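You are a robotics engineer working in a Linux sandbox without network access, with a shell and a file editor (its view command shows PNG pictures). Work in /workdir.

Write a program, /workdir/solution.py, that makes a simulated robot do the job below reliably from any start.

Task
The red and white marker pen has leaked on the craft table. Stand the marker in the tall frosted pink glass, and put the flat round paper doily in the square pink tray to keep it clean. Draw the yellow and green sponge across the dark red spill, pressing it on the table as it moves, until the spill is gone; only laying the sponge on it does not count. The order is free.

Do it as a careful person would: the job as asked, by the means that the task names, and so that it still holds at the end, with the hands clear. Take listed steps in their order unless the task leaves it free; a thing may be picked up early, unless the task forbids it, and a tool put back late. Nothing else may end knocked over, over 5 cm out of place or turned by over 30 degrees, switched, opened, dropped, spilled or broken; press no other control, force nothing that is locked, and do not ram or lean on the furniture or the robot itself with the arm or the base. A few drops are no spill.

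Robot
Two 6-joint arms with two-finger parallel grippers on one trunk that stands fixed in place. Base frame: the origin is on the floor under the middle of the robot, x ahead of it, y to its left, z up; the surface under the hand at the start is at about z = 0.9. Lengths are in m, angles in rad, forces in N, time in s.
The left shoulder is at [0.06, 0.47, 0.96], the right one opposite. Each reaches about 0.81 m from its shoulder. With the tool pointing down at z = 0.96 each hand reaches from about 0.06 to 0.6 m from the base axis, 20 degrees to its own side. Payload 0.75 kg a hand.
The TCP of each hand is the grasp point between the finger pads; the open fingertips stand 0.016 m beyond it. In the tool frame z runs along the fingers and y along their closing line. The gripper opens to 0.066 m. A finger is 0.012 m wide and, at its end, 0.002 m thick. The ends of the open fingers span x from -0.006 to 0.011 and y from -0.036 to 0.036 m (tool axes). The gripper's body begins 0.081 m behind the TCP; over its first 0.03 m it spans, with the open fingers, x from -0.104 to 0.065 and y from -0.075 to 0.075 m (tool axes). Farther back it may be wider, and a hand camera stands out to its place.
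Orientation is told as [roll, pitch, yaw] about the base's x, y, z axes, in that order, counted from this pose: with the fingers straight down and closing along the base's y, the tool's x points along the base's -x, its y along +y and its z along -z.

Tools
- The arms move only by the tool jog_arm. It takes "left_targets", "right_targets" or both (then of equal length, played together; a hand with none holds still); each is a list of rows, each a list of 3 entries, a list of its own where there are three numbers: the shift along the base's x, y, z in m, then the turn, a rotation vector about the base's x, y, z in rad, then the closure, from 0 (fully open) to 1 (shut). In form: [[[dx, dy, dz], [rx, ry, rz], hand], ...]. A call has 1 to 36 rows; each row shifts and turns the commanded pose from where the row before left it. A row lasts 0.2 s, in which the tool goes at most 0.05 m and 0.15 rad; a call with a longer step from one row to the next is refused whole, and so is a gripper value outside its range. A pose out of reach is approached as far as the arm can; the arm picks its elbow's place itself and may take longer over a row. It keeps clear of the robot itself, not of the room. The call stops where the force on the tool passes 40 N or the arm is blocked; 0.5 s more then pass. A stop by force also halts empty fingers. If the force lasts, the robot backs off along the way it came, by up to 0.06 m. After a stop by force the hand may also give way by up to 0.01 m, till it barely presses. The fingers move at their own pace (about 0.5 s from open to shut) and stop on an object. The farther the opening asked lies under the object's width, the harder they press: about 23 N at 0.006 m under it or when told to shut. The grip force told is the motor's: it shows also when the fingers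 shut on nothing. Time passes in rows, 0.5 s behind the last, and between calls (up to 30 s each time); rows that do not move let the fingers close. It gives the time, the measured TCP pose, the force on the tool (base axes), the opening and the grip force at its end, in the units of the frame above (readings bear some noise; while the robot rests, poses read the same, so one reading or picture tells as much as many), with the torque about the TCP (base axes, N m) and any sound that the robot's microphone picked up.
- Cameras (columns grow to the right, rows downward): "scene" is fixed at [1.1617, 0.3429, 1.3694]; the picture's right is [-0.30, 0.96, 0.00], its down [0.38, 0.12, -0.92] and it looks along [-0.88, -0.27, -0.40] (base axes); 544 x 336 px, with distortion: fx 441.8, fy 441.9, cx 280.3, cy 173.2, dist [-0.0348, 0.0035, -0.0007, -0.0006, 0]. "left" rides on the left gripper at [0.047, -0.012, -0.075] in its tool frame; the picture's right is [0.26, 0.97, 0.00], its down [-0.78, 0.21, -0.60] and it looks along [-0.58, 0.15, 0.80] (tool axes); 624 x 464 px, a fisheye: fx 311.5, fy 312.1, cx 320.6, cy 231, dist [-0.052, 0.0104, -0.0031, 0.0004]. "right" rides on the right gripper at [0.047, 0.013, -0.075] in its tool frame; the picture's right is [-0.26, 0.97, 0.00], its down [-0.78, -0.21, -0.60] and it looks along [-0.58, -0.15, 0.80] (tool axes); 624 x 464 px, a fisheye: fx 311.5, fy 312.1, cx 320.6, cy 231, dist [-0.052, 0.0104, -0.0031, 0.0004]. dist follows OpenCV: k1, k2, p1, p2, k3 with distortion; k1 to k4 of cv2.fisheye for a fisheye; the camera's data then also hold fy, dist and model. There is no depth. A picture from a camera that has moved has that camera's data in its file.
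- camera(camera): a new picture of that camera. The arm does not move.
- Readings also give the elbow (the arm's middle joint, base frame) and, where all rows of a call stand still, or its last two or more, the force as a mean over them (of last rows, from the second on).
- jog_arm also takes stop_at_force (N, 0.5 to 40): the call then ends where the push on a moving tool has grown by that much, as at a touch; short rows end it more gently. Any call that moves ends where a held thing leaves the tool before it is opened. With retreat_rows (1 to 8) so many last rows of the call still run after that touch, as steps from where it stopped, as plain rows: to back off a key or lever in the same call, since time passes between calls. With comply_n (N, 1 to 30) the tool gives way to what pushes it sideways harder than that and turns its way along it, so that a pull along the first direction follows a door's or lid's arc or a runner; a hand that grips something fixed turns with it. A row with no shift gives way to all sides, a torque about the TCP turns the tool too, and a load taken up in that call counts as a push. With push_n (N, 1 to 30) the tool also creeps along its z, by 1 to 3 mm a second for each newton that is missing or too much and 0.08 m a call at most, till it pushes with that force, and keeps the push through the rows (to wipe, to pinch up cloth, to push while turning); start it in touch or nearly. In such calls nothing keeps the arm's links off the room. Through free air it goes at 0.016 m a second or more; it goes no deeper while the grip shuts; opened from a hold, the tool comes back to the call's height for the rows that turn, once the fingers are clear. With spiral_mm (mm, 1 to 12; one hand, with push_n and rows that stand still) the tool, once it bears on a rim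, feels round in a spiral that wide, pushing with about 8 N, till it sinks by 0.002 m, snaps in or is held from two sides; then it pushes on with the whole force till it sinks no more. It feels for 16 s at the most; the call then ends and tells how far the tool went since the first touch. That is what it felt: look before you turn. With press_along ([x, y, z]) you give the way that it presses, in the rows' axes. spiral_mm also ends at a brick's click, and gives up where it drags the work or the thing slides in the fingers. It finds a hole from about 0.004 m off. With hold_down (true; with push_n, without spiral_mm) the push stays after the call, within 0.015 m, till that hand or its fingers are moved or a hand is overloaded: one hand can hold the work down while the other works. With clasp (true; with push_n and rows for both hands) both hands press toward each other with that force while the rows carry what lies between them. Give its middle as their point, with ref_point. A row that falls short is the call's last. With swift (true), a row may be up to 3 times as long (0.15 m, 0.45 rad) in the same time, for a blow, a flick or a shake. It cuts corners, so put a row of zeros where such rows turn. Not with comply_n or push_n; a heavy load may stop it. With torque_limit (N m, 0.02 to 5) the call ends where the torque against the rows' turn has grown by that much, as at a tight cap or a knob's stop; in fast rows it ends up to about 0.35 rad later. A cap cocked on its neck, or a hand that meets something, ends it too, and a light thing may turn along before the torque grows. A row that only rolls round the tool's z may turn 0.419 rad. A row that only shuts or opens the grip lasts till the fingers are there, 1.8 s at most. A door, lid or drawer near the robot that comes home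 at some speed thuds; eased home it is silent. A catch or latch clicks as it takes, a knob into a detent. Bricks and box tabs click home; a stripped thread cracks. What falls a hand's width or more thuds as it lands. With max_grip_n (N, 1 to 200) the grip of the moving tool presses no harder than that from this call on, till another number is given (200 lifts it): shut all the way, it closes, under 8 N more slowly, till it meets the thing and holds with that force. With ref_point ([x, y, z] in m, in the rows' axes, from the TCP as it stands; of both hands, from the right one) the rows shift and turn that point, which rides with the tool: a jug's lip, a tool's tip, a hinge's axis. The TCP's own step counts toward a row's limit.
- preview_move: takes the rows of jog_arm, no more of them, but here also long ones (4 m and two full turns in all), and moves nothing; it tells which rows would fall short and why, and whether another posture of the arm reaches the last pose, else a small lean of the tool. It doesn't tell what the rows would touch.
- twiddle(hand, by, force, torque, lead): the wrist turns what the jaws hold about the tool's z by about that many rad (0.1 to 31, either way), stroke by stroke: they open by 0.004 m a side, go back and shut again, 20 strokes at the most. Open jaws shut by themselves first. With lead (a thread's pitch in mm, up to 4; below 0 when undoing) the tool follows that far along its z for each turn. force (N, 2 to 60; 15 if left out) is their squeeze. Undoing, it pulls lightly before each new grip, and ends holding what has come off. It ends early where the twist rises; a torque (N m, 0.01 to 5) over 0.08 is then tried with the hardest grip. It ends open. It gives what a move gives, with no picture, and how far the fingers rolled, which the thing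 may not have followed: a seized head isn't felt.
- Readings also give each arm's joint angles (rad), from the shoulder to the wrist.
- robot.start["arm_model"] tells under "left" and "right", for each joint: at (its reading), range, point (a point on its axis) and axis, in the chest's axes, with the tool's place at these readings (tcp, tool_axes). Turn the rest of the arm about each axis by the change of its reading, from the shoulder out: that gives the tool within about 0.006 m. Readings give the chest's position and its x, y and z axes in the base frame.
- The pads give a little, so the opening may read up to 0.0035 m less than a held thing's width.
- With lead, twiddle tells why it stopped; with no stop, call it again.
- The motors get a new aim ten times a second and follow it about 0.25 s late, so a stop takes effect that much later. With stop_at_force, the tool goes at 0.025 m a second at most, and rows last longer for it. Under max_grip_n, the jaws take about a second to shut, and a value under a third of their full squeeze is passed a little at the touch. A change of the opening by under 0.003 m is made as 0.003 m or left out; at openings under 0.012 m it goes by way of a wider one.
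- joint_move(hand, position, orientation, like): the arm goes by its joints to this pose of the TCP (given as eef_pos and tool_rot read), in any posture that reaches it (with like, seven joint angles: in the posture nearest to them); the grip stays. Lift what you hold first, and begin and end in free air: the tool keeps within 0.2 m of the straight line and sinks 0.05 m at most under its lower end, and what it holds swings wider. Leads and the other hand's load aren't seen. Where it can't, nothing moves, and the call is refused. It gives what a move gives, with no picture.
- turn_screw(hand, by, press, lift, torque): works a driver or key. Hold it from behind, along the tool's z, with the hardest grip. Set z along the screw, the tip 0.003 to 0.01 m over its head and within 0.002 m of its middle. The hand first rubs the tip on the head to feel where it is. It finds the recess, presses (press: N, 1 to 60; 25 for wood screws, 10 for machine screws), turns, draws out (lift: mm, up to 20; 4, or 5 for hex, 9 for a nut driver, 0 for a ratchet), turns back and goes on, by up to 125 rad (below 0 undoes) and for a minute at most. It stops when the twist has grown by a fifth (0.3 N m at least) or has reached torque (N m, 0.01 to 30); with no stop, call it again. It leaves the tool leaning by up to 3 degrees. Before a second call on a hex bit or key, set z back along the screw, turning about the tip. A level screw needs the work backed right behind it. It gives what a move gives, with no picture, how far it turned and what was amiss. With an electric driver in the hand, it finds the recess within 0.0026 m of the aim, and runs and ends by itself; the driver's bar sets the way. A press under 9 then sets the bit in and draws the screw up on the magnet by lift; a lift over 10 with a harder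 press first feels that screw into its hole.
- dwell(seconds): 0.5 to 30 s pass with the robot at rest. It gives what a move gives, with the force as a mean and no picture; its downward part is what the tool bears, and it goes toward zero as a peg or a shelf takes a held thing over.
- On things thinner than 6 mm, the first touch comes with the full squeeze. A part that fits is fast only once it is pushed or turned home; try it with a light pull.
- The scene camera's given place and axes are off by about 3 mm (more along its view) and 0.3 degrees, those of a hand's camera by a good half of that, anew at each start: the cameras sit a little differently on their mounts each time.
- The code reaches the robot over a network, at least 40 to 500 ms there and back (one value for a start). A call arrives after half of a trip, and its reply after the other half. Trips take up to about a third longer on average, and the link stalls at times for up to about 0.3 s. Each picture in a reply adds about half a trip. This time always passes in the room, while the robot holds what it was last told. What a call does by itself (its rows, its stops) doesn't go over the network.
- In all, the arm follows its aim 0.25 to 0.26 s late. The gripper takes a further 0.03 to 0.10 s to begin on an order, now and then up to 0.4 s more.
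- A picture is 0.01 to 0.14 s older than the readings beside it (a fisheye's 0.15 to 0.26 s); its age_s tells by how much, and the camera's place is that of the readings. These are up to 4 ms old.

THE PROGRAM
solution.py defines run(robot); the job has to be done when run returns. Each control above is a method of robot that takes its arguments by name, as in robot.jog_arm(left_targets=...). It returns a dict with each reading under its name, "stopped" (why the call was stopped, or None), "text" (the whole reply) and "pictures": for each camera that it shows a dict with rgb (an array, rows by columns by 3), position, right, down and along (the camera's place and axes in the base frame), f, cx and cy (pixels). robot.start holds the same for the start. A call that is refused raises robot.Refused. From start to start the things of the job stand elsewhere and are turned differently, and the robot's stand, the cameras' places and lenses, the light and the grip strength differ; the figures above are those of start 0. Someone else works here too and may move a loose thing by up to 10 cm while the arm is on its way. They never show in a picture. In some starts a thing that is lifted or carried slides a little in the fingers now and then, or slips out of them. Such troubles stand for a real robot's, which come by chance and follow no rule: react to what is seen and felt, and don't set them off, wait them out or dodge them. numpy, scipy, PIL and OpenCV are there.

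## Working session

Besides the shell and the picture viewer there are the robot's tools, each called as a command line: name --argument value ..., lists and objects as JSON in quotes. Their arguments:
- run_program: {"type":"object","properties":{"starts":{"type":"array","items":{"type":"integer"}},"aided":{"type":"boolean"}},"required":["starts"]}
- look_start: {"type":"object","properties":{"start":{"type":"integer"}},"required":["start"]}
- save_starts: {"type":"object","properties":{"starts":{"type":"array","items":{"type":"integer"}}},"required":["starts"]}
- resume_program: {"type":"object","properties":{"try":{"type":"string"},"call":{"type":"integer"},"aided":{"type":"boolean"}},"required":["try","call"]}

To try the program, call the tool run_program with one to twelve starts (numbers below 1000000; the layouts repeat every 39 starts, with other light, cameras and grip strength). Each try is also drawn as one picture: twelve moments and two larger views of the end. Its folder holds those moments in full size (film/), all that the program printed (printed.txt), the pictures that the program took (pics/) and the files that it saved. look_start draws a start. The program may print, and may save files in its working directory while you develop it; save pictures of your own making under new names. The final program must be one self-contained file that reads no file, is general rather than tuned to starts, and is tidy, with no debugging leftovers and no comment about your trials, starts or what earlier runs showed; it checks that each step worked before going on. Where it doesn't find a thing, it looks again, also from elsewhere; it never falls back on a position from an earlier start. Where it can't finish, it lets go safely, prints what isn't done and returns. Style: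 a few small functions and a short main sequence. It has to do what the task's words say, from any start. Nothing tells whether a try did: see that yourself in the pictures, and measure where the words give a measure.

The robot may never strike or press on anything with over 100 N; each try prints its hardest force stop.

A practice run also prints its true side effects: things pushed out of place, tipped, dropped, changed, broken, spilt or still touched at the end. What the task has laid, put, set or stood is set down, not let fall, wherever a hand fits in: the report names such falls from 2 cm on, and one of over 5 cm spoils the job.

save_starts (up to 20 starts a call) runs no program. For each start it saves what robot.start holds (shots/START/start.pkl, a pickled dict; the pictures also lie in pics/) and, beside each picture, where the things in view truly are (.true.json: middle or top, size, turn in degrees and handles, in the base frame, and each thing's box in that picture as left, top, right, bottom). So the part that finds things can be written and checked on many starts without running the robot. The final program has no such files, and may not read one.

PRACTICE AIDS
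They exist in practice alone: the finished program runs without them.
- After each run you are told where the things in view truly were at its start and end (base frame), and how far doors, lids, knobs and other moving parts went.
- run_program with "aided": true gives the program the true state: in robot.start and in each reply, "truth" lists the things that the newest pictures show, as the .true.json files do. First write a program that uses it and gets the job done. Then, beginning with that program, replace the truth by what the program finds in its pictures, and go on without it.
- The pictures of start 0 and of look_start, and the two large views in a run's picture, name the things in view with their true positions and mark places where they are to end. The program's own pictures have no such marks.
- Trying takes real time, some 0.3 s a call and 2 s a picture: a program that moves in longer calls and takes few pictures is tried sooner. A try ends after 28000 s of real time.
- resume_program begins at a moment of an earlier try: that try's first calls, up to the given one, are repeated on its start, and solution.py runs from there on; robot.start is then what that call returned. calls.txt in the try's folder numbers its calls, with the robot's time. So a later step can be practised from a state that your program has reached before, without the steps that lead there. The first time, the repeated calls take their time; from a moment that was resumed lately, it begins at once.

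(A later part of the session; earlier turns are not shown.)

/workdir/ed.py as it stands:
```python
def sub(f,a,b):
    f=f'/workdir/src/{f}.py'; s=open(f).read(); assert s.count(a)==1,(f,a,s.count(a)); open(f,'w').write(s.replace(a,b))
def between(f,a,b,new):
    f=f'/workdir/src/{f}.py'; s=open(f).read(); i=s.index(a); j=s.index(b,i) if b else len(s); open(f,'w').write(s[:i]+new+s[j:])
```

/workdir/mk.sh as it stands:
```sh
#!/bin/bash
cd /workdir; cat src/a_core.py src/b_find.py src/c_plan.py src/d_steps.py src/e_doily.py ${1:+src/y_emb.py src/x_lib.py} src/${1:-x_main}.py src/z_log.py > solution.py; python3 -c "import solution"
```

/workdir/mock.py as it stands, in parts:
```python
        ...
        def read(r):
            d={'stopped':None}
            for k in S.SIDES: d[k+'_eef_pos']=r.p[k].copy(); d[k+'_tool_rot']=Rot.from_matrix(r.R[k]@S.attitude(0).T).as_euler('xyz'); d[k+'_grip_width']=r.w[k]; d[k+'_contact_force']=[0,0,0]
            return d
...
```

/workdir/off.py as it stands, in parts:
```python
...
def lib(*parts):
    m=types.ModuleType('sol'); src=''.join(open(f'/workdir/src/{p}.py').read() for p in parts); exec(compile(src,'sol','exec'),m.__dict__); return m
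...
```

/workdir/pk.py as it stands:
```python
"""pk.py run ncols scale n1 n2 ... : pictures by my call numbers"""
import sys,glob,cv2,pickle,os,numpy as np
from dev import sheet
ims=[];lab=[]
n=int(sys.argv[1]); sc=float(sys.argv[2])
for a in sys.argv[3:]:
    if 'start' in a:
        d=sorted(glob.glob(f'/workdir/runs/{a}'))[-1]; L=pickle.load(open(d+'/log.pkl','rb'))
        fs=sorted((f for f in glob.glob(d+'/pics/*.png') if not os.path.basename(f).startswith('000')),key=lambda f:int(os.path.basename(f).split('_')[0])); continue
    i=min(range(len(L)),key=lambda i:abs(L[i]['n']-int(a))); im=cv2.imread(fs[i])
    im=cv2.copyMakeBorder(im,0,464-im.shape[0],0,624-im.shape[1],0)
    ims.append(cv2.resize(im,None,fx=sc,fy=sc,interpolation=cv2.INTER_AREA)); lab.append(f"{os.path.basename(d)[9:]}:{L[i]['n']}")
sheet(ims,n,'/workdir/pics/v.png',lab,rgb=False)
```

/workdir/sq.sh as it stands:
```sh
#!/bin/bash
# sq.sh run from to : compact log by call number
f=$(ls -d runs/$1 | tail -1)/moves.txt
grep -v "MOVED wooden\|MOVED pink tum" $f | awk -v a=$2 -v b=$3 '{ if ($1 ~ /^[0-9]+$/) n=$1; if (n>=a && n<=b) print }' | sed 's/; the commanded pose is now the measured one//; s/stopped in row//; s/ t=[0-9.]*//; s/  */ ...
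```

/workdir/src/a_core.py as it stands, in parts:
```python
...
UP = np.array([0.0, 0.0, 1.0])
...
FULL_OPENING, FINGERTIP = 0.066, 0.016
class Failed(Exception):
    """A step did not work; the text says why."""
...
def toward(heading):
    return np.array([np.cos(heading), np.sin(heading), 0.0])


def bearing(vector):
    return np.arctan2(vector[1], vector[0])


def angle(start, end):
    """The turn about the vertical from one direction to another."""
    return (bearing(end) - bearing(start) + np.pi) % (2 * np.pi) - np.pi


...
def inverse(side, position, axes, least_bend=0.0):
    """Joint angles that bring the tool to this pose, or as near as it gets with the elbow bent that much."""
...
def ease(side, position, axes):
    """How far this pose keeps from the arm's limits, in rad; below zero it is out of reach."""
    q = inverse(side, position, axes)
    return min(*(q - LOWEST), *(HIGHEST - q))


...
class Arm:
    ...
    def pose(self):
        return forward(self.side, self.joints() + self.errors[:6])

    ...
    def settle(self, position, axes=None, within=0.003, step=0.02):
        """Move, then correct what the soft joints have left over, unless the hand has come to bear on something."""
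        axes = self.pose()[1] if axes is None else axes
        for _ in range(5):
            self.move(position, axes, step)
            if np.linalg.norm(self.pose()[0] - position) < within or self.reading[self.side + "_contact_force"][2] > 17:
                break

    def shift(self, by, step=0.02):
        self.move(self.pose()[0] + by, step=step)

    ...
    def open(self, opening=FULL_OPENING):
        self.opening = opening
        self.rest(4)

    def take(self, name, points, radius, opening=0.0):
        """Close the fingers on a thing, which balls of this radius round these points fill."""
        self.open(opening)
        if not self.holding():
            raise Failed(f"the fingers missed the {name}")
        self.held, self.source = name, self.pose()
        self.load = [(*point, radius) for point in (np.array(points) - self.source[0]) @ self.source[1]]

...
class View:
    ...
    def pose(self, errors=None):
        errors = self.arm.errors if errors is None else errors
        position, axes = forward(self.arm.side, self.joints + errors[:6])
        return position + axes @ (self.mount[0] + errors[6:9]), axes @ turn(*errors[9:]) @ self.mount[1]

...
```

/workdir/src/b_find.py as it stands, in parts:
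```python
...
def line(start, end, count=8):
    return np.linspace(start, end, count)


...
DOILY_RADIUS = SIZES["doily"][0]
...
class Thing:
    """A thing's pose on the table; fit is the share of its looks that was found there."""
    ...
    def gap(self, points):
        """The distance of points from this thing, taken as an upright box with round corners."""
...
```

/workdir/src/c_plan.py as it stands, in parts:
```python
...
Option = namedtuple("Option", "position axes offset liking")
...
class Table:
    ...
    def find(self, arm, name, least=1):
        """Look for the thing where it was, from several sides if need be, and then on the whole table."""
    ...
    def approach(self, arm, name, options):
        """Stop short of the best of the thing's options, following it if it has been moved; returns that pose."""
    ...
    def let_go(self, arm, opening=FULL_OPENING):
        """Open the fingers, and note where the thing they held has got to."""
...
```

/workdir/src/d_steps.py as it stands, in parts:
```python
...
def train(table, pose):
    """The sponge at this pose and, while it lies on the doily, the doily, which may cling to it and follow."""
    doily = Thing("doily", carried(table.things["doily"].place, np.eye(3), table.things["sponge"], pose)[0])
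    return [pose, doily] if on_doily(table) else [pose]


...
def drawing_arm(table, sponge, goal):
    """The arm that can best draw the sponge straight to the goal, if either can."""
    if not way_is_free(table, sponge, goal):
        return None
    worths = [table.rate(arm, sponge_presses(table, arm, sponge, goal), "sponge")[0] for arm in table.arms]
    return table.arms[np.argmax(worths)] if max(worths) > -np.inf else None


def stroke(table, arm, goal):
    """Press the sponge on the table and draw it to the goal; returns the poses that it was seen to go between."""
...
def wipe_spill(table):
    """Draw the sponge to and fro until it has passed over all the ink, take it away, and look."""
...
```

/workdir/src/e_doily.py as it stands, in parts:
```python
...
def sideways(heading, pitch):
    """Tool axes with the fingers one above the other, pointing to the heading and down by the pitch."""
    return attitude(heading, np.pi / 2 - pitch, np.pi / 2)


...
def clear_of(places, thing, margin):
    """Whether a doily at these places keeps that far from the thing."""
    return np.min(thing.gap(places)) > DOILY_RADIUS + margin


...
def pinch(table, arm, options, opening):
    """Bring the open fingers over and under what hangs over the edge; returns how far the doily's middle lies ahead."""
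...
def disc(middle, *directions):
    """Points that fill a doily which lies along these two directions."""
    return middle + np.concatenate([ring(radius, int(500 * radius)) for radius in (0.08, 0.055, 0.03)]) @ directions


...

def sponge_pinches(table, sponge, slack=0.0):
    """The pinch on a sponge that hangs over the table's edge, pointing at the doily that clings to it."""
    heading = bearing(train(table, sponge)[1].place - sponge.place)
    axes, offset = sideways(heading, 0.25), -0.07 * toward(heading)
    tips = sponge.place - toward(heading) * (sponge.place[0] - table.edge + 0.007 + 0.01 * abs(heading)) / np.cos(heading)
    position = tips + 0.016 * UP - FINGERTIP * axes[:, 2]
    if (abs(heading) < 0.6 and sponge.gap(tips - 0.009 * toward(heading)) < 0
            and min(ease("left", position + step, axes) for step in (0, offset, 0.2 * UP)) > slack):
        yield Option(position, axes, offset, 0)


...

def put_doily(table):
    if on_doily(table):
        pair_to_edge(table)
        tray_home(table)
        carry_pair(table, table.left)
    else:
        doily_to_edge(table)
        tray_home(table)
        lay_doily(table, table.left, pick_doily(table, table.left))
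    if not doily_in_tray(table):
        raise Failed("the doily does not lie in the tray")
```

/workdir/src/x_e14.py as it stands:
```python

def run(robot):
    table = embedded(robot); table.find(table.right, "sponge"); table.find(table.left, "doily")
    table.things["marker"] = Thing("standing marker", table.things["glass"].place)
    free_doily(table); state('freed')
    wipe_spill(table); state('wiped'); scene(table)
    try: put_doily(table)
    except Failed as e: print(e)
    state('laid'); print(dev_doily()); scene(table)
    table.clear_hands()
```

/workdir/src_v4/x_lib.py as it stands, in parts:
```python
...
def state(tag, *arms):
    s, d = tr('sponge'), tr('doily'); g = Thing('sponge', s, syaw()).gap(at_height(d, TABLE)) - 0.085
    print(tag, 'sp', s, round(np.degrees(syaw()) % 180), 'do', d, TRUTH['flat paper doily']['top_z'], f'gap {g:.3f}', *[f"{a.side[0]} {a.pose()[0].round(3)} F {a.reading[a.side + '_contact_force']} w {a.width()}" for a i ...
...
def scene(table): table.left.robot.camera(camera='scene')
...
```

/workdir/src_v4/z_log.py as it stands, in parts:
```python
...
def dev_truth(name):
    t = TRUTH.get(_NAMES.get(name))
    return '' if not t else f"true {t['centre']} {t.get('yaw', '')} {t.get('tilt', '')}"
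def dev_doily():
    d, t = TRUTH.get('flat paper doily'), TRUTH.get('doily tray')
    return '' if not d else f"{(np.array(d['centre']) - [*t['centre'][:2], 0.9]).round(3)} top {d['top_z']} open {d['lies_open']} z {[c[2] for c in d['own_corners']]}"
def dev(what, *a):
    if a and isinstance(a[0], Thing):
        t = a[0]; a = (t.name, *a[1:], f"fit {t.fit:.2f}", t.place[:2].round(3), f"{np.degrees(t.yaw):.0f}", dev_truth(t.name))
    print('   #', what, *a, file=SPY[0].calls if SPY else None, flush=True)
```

```bash
cd /workdir && ./sq.sh 037_start34 222 258 "" 150 | grep -v "MOVED flat\|camera" | sed 's/ open 1.0 z.*//' | cut -c1-120; ./sq.sh 037_start38 195 237 "# (fit|drag)" 120 | head -5; ls runs/037_start34/film
```

```text
 # fit doily 1 0.13 fit 0.74 [0.398 -0.105] 0 true [0.393 -0.106 0.9] 
223 l 4 [0.3341 -0.0055 1.0903] [0.24 -0.41 -0.88] F [-7.7 12.8 -5.6] w 0.0661 0.0 
 # best 0.75 [0.2593 -0.0843 0.92 ] [0.96 -0.15 -0.25]
224 l 12 [0.1935 -0.0724 1.0833] [0.95 -0.16 -0.26] F [-0.8 -3.6 5.1] w 0.0661 0.0 
225 l 3 [0.1901 -0.073 0.971 ] [0.96 -0.15 -0.24] F [-0.4 -4.2 4.1] w 0.0661 0.0 
226 l 3 [0.1894 -0.0735 0.9217] [0.96 -0.15 -0.25] F [-1.1 -2.8 3.9] w 0.0661 0.1 
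227 l 6 [0.2564 -0.0816 0.9153] [0.96 -0.14 -0.25] F [-0.9 18.8 4.2] w 0.0661 0.1 
228 l 1 [0.2594 -0.0843 0.9197] [0.96 -0.15 -0.25] F [-0.5 18.6 3.8] w 0.0661 0.0 
229 l 4 [0.2599 -0.0857 0.9198] [0.96 -0.15 -0.25] F [-0.7 7.9 2.7] w 0.0129 10.5 
230 l 11 [0.2612 -0.0958 1.0942] [0.96 -0.15 -0.25] F [0.1 -0.5 -7.6] w 0.0141 9.8 
 # best 0.48 [0.4517 0.2854 0.9527] [0.62 -0.66 -0.43]
231 l 3 [0.2615 -0.0802 1.188 ] [0.96 -0.15 -0.25] F [-0.3 -1.6 -5.8] w 0.0133 10.1 
232 l 19 [0.5233 0.2279 1.1883] [0.6 -0.66 -0.46] F [12.2 -3.0 3.3] w 0.0141 9.1 
233 l 1 [0.5139 0.2189 1.1655] [0.62 -0.66 -0.43] F [14.9 -3.8 3.2] w 0.0129 9.7 
234 l 2 [0.5129 0.2182 1.1654] [0.61 -0.66 -0.43] F [9.9 -4.2 -1.4] w 0.0129 10.3 
 # fit tray 1 0 fit 0.42 [0.539 0.19 ] -0 true [0.54 0.19 0.911] -92.0 0
 # fit tray 1 0.05 fit 0.42 [0.539 0.19 ] 0 true [0.54 0.19 0.911] -92.0 0
236 l 6 [0.5097 0.2191 1.1198] [0.63 -0.66 -0.41] F [4.2 0.4 5.7] w 0.0141 9.6 
237 l 2 [0.5143 0.2179 1.104 ] [0.62 -0.66 -0.44] F [-5.8 1.3 0.8] w 0.0129 10.3 
 # lower 1.1 true [0.534 0.196 1.092] [0.026 -0.044 0.1 ] top 1.077 open 0.48 z [0.922 1.009 1.076 0.989]
238 l 3 [0.5016 0.2355 1.075 ] [0.61 -0.65 -0.45] F [12.9 -4.8 -1.3] w 0.0141 9.3 
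239 l 2 [0.497 0.2363 1.0872] [0.61 -0.66 -0.44] F [9.1 -5.3 -1.9] w 0.0129 10.4 
 # lower 0.92 true [0.517 0.215 1.076] [0.009 -0.028 0.084] top 1.061 open 0.47 z [0.906 0.991 1.06 0.976]
240 l 3 [0.4803 0.2541 1.0684] [0.62 -0.65 -0.43] F [8.4 -5.2 -1.7] w 0.0141 9.2 
 # lower 0.73 true [0.501 0.233 1.057] [-0.001 -0.021 0.074] top 1.046 open 0.62 z [0.904 0.97 1.046 0.972]
241 l 36 [0.4677 0.2639 1.0544] [0.58 -0.68 -0.44] F [9.1 -3.4 2.1] w 0.0141 9.6 
242 l 11 [0.4679 0.2697 1.0436] [0.61 -0.66 -0.43] F [13.9 -1.2 -1.3] w 0.0141 9.0 
 # lower 0.55 true [0.488 0.248 1.032] [0. -0.007 0.058] top 1.016 open 0.83 z [0.904 0.963 1.015 0.946]
243 l 3 [0.4556 0.2778 1.0187] [0.62 -0.66 -0.43] F [2.4 -2.8 -1.4] w 0.0141 8.9 
244 l 1 [0.457 0.2774 1.0167] [0.62 -0.66 -0.43] F [-7.9 -0.3 1.0] w 0.0141 9.4 
 # lower 0.37 true [0.477 0.256 1.005] [-0.002 -0.004 0.043] top 0.988 open 0.94 z [0.904 0.948 0.987 0.929]
245 l 3 [0.456 0.2827 0.9893] [0.62 -0.65 -0.43] F [1.2 -2.5 5.8] w 0.0141 9.2 
246 l 1 [0.4541 0.2836 0.9837] [0.61 -0.66 -0.44] F [0.0 -2.7 6.5] w 0.0141 9.1 
 # lower 0.18 true [0.474 0.262 0.972] [-0.003 -0.001 0.019] top 0.955
247 l 3 [0.4522 0.2848 0.9522] [0.62 -0.66 -0.43] F [2.1 -2.2 6.0] w 0.0141 9.4 
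 # lower 0.0 true [0.472 0.263 0.941] [0.001 -0.003 0.007] top 0.923
248 l 4 [0.4521 0.2851 0.9521] [0.62 -0.66 -0.43] F [1.3 -2.4 6.7] w 0.0448 0.1 
 # MOVED doily tray [0.54 0.19 0.911] [0.506 0.228 0.911] -92.0 -92.0
 # MOVED sponge [0.471 0.263 0.939] [0.437 0.301 0.939] 
249 l 7 [0.4173 0.3225 0.9513] [0.62 -0.66 -0.42] F [11.0 -6.4 3.2] w 0.0437 0.0 
250 l 5 [0.4135 0.326 1.0379] [0.6 -0.66 -0.45] F [1.7 1.6 -7.0] w 0.0448 0.1 
251 l 4 [0.4136 0.3261 1.0389] [0.6 -0.66 -0.45] F [3.6 0.0 -5.1] w 0.0657 0.1 
252 l 36 [0.4163 0.3229 1.0803] [0.59 -0.64 -0.49] F [1.5 0.6 -6.1] w 0.0657 0.0 
253 l 12 [0.4175 0.3235 1.0941] [0.61 -0.65 -0.45] F [0.5 -3.9 -6.8] w 0.0657 0.0 
254 l 21 [0.5019 0.2126 1.0967] [0.17 -0.07 -0.98] F [-20.2 12.9 -13.6] w 0.0657 0.2 
255 l 2 [0.5024 0.2127 1.0968] [0.17 -0.07 -0.98] F [-19.9 13.6 -12.8] w 0.0657 0.0 
257 l 7 [0.4795 0.1717 1.0774] [0.27 0.1 -0.96] F [8.3 -7.8 5.1] w 0.0657 0.0 
258 l 2 [0.4795 0.1717 1.0775] [0.27 0.1 -0.96] F [2.8 -1.4 -0.5] w 0.0657 0.1 
 # drag [0.314 -0.044] true [0.33 -0.055 0.915] 
 # drag [0.29 -0.04] true [0.294 -0.051 0.915] 
 # fit sponge 1 0.13 fit 0.78 [0.281 -0.048] 4 true [0.282 -0.052 0.916] 
 # fit doily 1 0.13 fit 0.78 [0.4 -0.021] 0 true [0.399 -0.027 0.9] 
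 # fit sponge 1 0.13 fit 0.73 [0.281 -0.048] 5 true [0.282 -0.052 0.916] 
00_0s.png
01_23s.png
02_39s.png
03_62s.png
04_86s.png
05_109s.png
06_129s.png
07_160s.png
08_199s.png
09_245s.png
10_288s.png
11_345s.png
```

```bash
cd /workdir && cat > /tmp/e.py <<'E'
import sys; sys.path.insert(0,'/workdir')
from off import *
S=lib('a_core','b_find','c_plan','d_steps','e_doily')
np.set_printoptions(precision=2,suppress=True,linewidth=200)
for edge in (0.23,0.28):
  print('edge',edge,'rows heading; cols y -0.15..0.2')
  for h in (-0.6,-0.4,-0.2,0,0.2,0.4):
    A=S.sideways(h,0.25); row=[]
    for y in np.arange(-0.15,0.21,0.05):
        p=np.array([edge-0.007,y,0.916])-0.016*A[:,2]
        row.append(min(S.ease('left',p+d,A) for d in (0,-0.07*S.toward(h),0.2*S.UP)))
    print(h,np.array(row))
A=S.sideways(0.22,0.25); p=np.array([0.27,-0.05,0.916])-0.016*A[:,2]
for d in (0,-0.07*S.toward(0.22),0.2*S.UP): print(S.inverse('left',p+d,A))
E
python3 /tmp/e.py
```

```text
edge 0.23 rows heading; cols y -0.15..0.2
-0.6 [ 0.36  0.52  0.63  0.57  0.39  0.22  0.05 -0.1 ]
-0.4 [0.05 0.42 0.55 0.66 0.6  0.42 0.25 0.09]
-0.2 [-0.55  0.14  0.44  0.57  0.66  0.62  0.43  0.25]
0 [-0.55 -0.55  0.21  0.43  0.48  0.48  0.47  0.4 ]
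0.2 [-0.55 -0.55 -0.3   0.26  0.29  0.31  0.31  0.3 ]
0.4 [-0.55 -0.55 -0.55 -0.11  0.1   0.13  0.15  0.16]
edge 0.28 rows heading; cols y -0.15..0.2
-0.6 [ 0.35  0.51  0.59  0.55  0.36  0.18  0.01 -0.16]
-0.4 [0.05 0.42 0.55 0.66 0.55 0.37 0.19 0.02]
-0.2 [-0.55  0.15  0.45  0.57  0.68  0.58  0.39  0.22]
0 [-0.55 -0.55  0.22  0.46  0.58  0.61  0.58  0.39]
0.2 [-0.55 -0.55 -0.26  0.29  0.39  0.42  0.44  0.45]
0.4 [-0.55 -0.55 -0.55 -0.1   0.2   0.24  0.27  0.29]
[-1.56  1.    0.93  1.26  1.67 -0.4 ]
[-1.68  1.09  0.73  1.24  1.81 -0.34]
[-1.56  0.93  0.38  1.38  1.83  0.21]
```

```bash
cd /workdir && python3 - <<'E'
from ed import *
between('e_doily','def sponge_pinches(','def put_doily(','''def sponge_pinches(table, sponge, depth=0.008, slack=0.0):
    """The pinch, at least so deep, on a sponge that hangs over the table's edge with the doily behind it."""
    heading = bearing(train(table, sponge)[1].place - sponge.place)
    axes, offset = sideways(heading, 0.25), -0.07 * toward(heading)
    back = (sponge.place[0] - table.edge + 0.007 + 0.01 * abs(heading)) / np.cos(heading)
    position = sponge.place - back * toward(heading) + 0.016 * UP - FINGERTIP * axes[:, 2]
    if (abs(heading) < 0.7 and sponge.gap(sponge.place - (back + depth) * toward(heading)) < 0
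            and min(ease("left", position + step, axes) for step in (0, offset, 0.2 * UP)) > slack):
        yield Option(position, axes, offset, 0)


def pair_to_edge(table):
    """Draw the sponge, and the doily with it, until the sponge hangs over the table's edge."""
    home = table.homes.get("tray", table.things["tray"])
    for _ in range(4):
        sponge, doily = (table.find(table.left, name) for name in ("sponge", "doily"))
        if any(sponge_pinches(table, sponge)) and clear_of(doily.place, home, 0.004):
            return
        goals = [Thing("sponge", (table.edge + x, y), sponge.yaw + angle(doily.place - sponge.place, toward(heading)))
                 for x in (0.011, 0.018) for y in np.arange(-0.1, 0.2, 0.01) for heading in line(-0.4, 0.2, 7)]
        goals.sort(key=lambda goal: np.linalg.norm(goal.place - sponge.place) + 0.05 * abs(goal.yaw - sponge.yaw))
        for goal in goals:
            if (any(sponge_pinches(table, goal, 0.011, 0.45)) and clear_of(train(table, goal)[1].place, home, 0.02)
                    and (arm := drawing_arm(table, sponge, goal))):
                stroke(table, arm, goal)
                break
    raise Failed("the sponge could not be drawn to the table's edge")


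def swings(heading):
    """Offsets of the sponge from its place of rest, while the doily is let down from it onto its far rim."""
    return [2 * DOILY_RADIUS * (np.sin(slope) * UP + (1 - np.cos(slope)) * toward(heading)) for slope in line(1.2, 0, 7)]


def pair_layings(tray, ahead):
    """Poses at which the held sponge rests on a corner of the tray, and the doily inside it."""
    for corner, pitch in itertools.product(range(4), (0.45, 0.6, 0.75)):
        heading = tray.yaw + (corner + 0.5) * np.pi / 2
        axes, way = sideways(heading, pitch), swings(heading)
        position = tray.place - (ahead - 0.008) * toward(heading) + (0.034 + 0.035 * pitch) * UP - FINGERTIP * axes[:, 2]
        slack = min(ease("left", position + step, axes) for step in way)
        if slack > 0:
            yield Option(position, axes, way[0] + 0.05 * UP, min(slack, 0.25) - 0.5 * pitch)


def carry_pair(table, arm):
    """Lift the sponge with the doily hanging from it, and let the doily down into the tray."""
    ahead = pinch(table, arm, sponge_pinches(table, table.things["sponge"]), FULL_OPENING)
    axes = arm.pose()[1]
    hanging = sideways(bearing(axes[:, 2]), 1.1)[:, 2]
    middle = table.things["doily"].place + DOILY_RADIUS * (hanging - toward(bearing(hanging)))
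    arm.take("sponge", disc(middle, hanging, axes[:, 0]), 0.007, opening=0.012)
    arm.shift(0.2 * UP)
    position, axes = table.approach(arm, "tray", lambda tray: pair_layings(tray, ahead))
    for step in swings(bearing(axes[:, 2])):
        arm.settle(position + step, axes, within=0.006, step=0.012)
        dev("lower", dev_truth("sponge"), dev_doily())
    table.let_go(arm, 0.04)
    del table.homes["sponge"]
    arm.settle(position + 0.005 * UP, axes, step=0.005)
    arm.shift(-0.055 * axes[:, 2], step=0.008)
    arm.shift(0.1 * UP)
    arm.open()


''')
s=open('src/x_e14.py').read()
open('src/x_e15.py','w').write(s.replace("    wipe_spill(table); state('wiped'); scene(table)\n","    table.ink = table.ink[:0]\n"))
E
L=3,8,34,35,37,38 python3 mock.py 0 | sed 's/W.*D/ D/'; ./mk.sh x_e15
```

```text
 3  calls 211 y[]  tray[0.12 0.05]  r[ 0.3  -0.09]  D r[ 0.25 -0.09]  tray[-0.12 -0.05]  | limit 0.2 glass 0.091
 8  calls 198 y[]  r[ 0.33 -0.06]  D r[ 0.29 -0.05]  | limit 0.15 glass 0.061
34  calls 191 y[]  r[ 0.33 -0.09]  D r[ 0.29 -0.03]  | limit 0.13 glass 0.109
35  calls 219 y[]  tray[0.02 0.06]  r[ 0.28 -0.06]  D r[ 0.25 -0.05]  tray[-0.02 -0.06]  | limit 0.2 glass 0.036
37  calls 163 y[]  r[ 0.28 -0.07]  D r[ 0.25 -0.05]  | limit 0.12 glass 0.063
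38  calls 190 y[]  l[ 0.32 -0.06]  D r[ 0.3  -0.05]  | limit 0.1 glass 0.063
```

run_program --starts '[34,38,3,35]' --aided true

```text
start 34: the program ran to its end; ended at 126 s after 93 calls; force stops 0; side effects: none; picture: runs/038_start34/film.png
truly, at the start (base frame, m): marker pen middle [0.394, -0.342, 0.909], turned 31.0 degrees; pink tumbler top [0.485, -0.51, 0.909], turned -46.0 degrees; flat paper doily middle [0.43, 0.0, 0.9], its own corners [[0.479, 0.069, 0.9], [0.361, 0.049, 0.9], [0.381, -0.07, 0.902], [0.5, -0.049, 0.9]], 100% lying open; doily tray middle [0.54, 0.19, 0.911], turned -92.0 degrees; sponge middle [0.34, -0.059, 0.916]; frosted glass middle [0.485, -0.51, 0.958], turned -46.0 degrees; hanging ribbon middle [0.632, -0.507, 0.921], its own corners [[0.53, -0.442, 0.9], [0.554, -0.412, 0.9], [0.582, -0.547, 0.9], [0.545, -0.538, 0.9]], 54% lying open
truly, at the end (base frame, m): marker pen middle [0.394, -0.342, 0.909], turned 31.0 degrees; pink tumbler top [0.485, -0.51, 0.909], turned -46.0 degrees; flat paper doily middle [0.398, -0.038, 0.9], its own corners [[0.48, -0.015, 0.9], [0.375, 0.044, 0.9], [0.316, -0.061, 0.902], [0.421, -0.12, 0.9]], 100% lying open; doily tray middle [0.54, 0.19, 0.911], turned -92.0 degrees; sponge middle [0.291, -0.027, 0.916]; frosted glass middle [0.485, -0.51, 0.958], turned -46.0 degrees
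The doily clings to the sponge: the two are moved together, and the sponge stays on the tray's rim
freed sp [ 0.322 -0.094  0.916] 137 do [ 0.412 -0.036  0.9  ] 0.903 gap -0.011
the left arm stopped: stopped in row 4 (left hand): the held thing left the tool; the commanded pose is now the measured one
laid sp [ 0.29  -0.027  0.917] 98 do [ 0.398 -0.038  0.9  ] 0.905 gap -0.010
[-0.142 -0.228  0.   ] top 0.905 open 1.0 z [0.9, 0.9, 0.903, 0.9]

start 38: the program ran to its end; ended at 150 s after 120 calls; force stops 0; side effects: none; picture: runs/038_start38/film.png
truly, at the start (base frame, m): marker pen middle [0.433, -0.238, 0.909], turned 143.0 degrees; pink tumbler top [0.546, -0.304, 0.909], turned -143.0 degrees; flat paper doily middle [0.43, 0.05, 0.9], its own corners [[0.479, 0.119, 0.9], [0.361, 0.099, 0.9], [0.381, -0.02, 0.901], [0.5, 0.001, 0.9]], 100% lying open; doily tray middle [0.492, 0.306, 0.911], turned -129.0 degrees; sponge middle [0.323, -0.006, 0.916]; frosted glass middle [0.546, -0.304, 0.958], turned -143.0 degrees
truly, at the end (base frame, m): marker pen middle [0.433, -0.238, 0.909], turned 143.0 degrees; pink tumbler top [0.546, -0.304, 0.909], turned -143.0 degrees; flat paper doily middle [0.501, 0.301, 0.906], its own corners [[0.574, 0.344, 0.904], [0.458, 0.375, 0.907], [0.428, 0.259, 0.916], [0.543, 0.228, 0.904]], 100% lying open; doily tray middle [0.492, 0.306, 0.911], turned -129.0 degrees; sponge middle [0.385, 0.297, 0.938]; frosted glass middle [0.546, -0.304, 0.958], turned -143.0 degrees
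The doily clings to the sponge: the two are moved together, and the sponge stays on the tray's rim
freed sp [ 0.322 -0.057  0.916] 21 do [0.428 0.001 0.9  ] 0.903 gap -0.010
laid sp [0.385 0.297 0.938] 174 do [0.501 0.301 0.906] 0.919 gap -0.015
[ 0.009 -0.005  0.006] top 0.919 open 1.0 z [0.904, 0.907, 0.916, 0.904]

start 3: the program ran to its end; ended at 218 s after 183 calls; force stops 0; side effects: none; picture: runs/038_start3/film.png
truly, at the start (base frame, m): marker pen middle [0.342, -0.314, 0.909], turned -150.0 degrees; pink tumbler top [0.427, -0.43, 0.909], turned 78.0 degrees; flat paper doily middle [0.38, -0.001, 0.9], its own corners [[0.428, 0.069, 0.9], [0.31, 0.048, 0.9], [0.331, -0.07, 0.904], [0.449, -0.049, 0.9]], 100% lying open; doily tray middle [0.424, 0.119, 0.911], turned -145.0 degrees; sponge middle [0.337, -0.089, 0.917]; frosted glass middle [0.427, -0.43, 0.958], turned 78.0 degrees; hanging ribbon middle [0.582, -0.507, 0.921], its own corners [[0.48, -0.442, 0.9], [0.504, -0.412, 0.9], [0.532, -0.547, 0.9], [0.495, -0.538, 0.9]], 54% lying open
truly, at the end (base frame, m): marker pen middle [0.342, -0.314, 0.909], turned -150.0 degrees; pink tumbler top [0.427, -0.43, 0.909], turned 78.0 degrees; flat paper doily middle [0.422, 0.123, 0.906], its own corners [[0.503, 0.099, 0.904], [0.446, 0.205, 0.904], [0.343, 0.148, 0.919], [0.397, 0.042, 0.906]], 100% lying open; doily tray middle [0.424, 0.12, 0.911], turned -145.0 degrees; sponge middle [0.331, 0.136, 0.935]; frosted glass middle [0.427, -0.43, 0.958], turned 78.0 degrees; hanging ribbon middle [0.582, -0.507, 0.921], its own corners [[0.48, -0.442, 0.9], [0.504, -0.412, 0.9], [0.532, -0.547, 0.9], [0.495, -0.538, 0.9]], 54% lying open
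The doily clings to the sponge: the two are moved together, and the sponge stays on the tray's rim
freed sp [ 0.294 -0.087  0.917] 91 do [0.339 0.    0.901] 0.905 gap -0.039
laid sp [0.331 0.136 0.935] 19 do [0.422 0.123 0.906] 0.919 gap -0.045
[-0.002  0.003  0.006] top 0.919 open 1.0 z [0.904, 0.904, 0.919, 0.906]

start 35: the program ran to its end; ended at 216 s after 159 calls; force stops 0; side effects: doily tray was pushed out of place; picture: runs/038_start35/film.png
truly, at the start (base frame, m): marker pen middle [0.423, -0.233, 0.909], turned -161.0 degrees; pink tumbler top [0.309, -0.39, 0.909], turned 31.0 degrees; flat paper doily middle [0.38, 0.05, 0.9], its own corners [[0.429, 0.119, 0.9], [0.311, 0.099, 0.9], [0.331, -0.02, 0.9], [0.45, 0.001, 0.9]], 100% lying open; doily tray middle [0.382, 0.235, 0.911], turned 142.0 degrees; sponge middle [0.281, -0.027, 0.916]; frosted glass middle [0.309, -0.39, 0.958], turned 31.0 degrees; hanging ribbon middle [0.582, -0.457, 0.921], its own corners [[0.481, -0.392, 0.9], [0.504, -0.362, 0.9], [0.532, -0.497, 0.9], [0.496, -0.488, 0.9]], 54% lying open
truly, at the end (base frame, m): marker pen middle [0.423, -0.233, 0.909], turned -161.0 degrees; pink tumbler top [0.309, -0.39, 0.909], turned 31.0 degrees; flat paper doily middle [0.363, -0.061, 0.9], its own corners [[0.437, -0.019, 0.9], [0.32, 0.012, 0.9], [0.289, -0.104, 0.9], [0.406, -0.135, 0.9]], 100% lying open; doily tray middle [0.404, 0.297, 0.911], turned 143.0 degrees; sponge middle [0.24, -0.076, 0.916]; frosted glass middle [0.309, -0.39, 0.958], turned 31.0 degrees; hanging ribbon middle [0.582, -0.457, 0.921], its own corners [[0.481, -0.392, 0.9], [0.504, -0.362, 0.9], [0.532, -0.497, 0.9], [0.496, -0.488, 0.9]], 54% lying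 open
The doily clings to the sponge: the two are moved together, and the sponge stays on the tray's rim
freed sp [ 0.277 -0.069  0.916] 69 do [0.38  0.003 0.9  ] 0.902 gap -0.011
the sponge could not be drawn to the table's edge
laid sp [ 0.24  -0.076  0.916] 30 do [ 0.363 -0.061  0.9  ] 0.902 gap -0.012
[-0.041 -0.358  0.   ] top 0.902 open 1.0 z [0.9, 0.9, 0.9, 0.9]
```

```bash
cd /workdir && ./sq.sh 038_start34 72 90 "" 130 | grep -v "camera"; ./sq.sh 038_start35 95 140 "# (fit (sp|do)|drag|best)|MOVED" 110 | head -22; python3 pk.py 2 0.7 038_start38 108 118
```

```text
 # fit doily 1 0.13 fit 0.81 [0.401 -0.038] 0 true [0.398 -0.038 0.9] 
73 r 1 [0.3691 -0.08 1.1319] [0.14 0.18 -0.97] F [-15.0 -18.8 -15.0] w 0.0661 0.1 
74 r 10 [0.2864 -0.4489 1.2003] [-0.01 -0. -1. ] F [7.7 -0.4 3.2] w 0.0661 0.1 
75 l 11 [0.2551 0.0505 1.1283] [0.12 -0.27 -0.96] F [-5.6 14.3 -9.4] w 0.0661 0.0 
76 l 2 [0.2554 0.0483 1.1287] [0.13 -0.28 -0.95] F [-2.4 7.7 -3.1] w 0.0661 0.0 
 # fit sponge 1 0.13 fit 0.70 [0.293 -0.028] -81 true [0.29 -0.026 0.916] 
78 l 3 [0.3408 0.0438 1.101 ] [0.21 -0.32 -0.92] F [-10.4 15.3 -8.5] w 0.0661 0.1 
79 l 2 [0.3423 0.0437 1.1013] [0.21 -0.32 -0.92] F [-9.1 14.2 -6.5] w 0.0661 0.0 
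 # fit doily 1 0.13 fit 0.78 [0.402 -0.038] 0 true [0.398 -0.038 0.9] 
81 l 4 [0.3426 0.0435 1.1016] [0.21 -0.32 -0.92] F [-7.4 12.2 -5.0] w 0.0661 0.0 
 # best 0.75 [0.2597 -0.0244 0.92 ] [0.96 -0.09 -0.25]
82 l 13 [0.193 -0.0165 1.0821] [0.96 -0.1 -0.26] F [-0.9 -2.4 5.5] w 0.0661 0.0 
83 l 3 [0.1916 -0.0183 0.9744] [0.97 -0.1 -0.24] F [-1.4 -3.0 4.1] w 0.0661 0.0 
84 l 3 [0.1895 -0.0167 0.9182] [0.97 -0.09 -0.24] F [0.1 0.0 4.0] w 0.0661 0.0 
85 l 6 [0.2549 -0.0212 0.9152] [0.96 -0.09 -0.25] F [-0.7 14.6 3.1] w 0.0661 0.0 
86 l 1 [0.2606 -0.0247 0.9183] [0.96 -0.1 -0.25] F [-1.2 13.6 2.5] w 0.0661 0.2 
87 l 4 [0.2606 -0.0262 0.9198] [0.96 -0.1 -0.25] F [0.2 2.9 1.2] w 0.0114 12.1 4 (left hand): the held thing left the tool 
89 l 4 [0.2607 -0.0262 0.9198] [0.96 -0.1 -0.25] F [0.3 1.9 1.1] w 0.0365 0.1 
90 l 3 [0.2047 -0.0209 0.9231] [0.96 -0.1 -0.25] F [-0.5 -14.7 -7.2] w 0.0365 0.2 
 # MOVED flat paper doily [0.38 0.003 0.9] [0.387 -0.012 0.9] 
 # drag [0.266 -0.069] true [0.275 -0.071 0.915] 
 # MOVED flat paper doily [0.387 -0.012 0.9] [0.376 -0.051 0.901] 
 # MOVED sponge [0.275 -0.071 0.915] [0.254 -0.075 0.916] 
 # drag [0.251 -0.07 ] true [0.254 -0.075 0.916] 
 # MOVED flat paper doily [0.376 -0.051 0.901] [0.37 -0.058 0.9] 
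 # fit sponge 1 0.13 fit 0.74 [0.248 -0.076] 33 true [0.247 -0.076 0.916] 
 # fit doily 1 0.13 fit 0.56 [0.372 -0.058] 0 true [0.37 -0.058 0.9] 
 # fit sponge 1 0.13 fit 0.68 [0.249 -0.076] 32 true [0.247 -0.076 0.916] 
 # fit doily 1 0.13 fit 0.60 [0.373 -0.058] 0 true [0.37 -0.058 0.9] 
 # best 0.96 [0.2653 -0.086 0.9427] [-0.08 0.13 -0.99]
 # fit sponge 1 0 fit 0.60 [0.25 -0.075] 32 true [0.247 -0.076 0.916] 
 # fit sponge 1 0.05 fit 0.60 [0.25 -0.075] 31 true [0.247 -0.076 0.916] 
 # drag [0.244 -0.07 ] true [0.245 -0.076 0.915] 
 # fit sponge 1 0.13 fit 0.76 [0.241 -0.076] 30 true [0.24 -0.076 0.916] 
 # fit doily 1 0.13 fit 0.57 [0.366 -0.061] 0 true [0.363 -0.061 0.9] 
```

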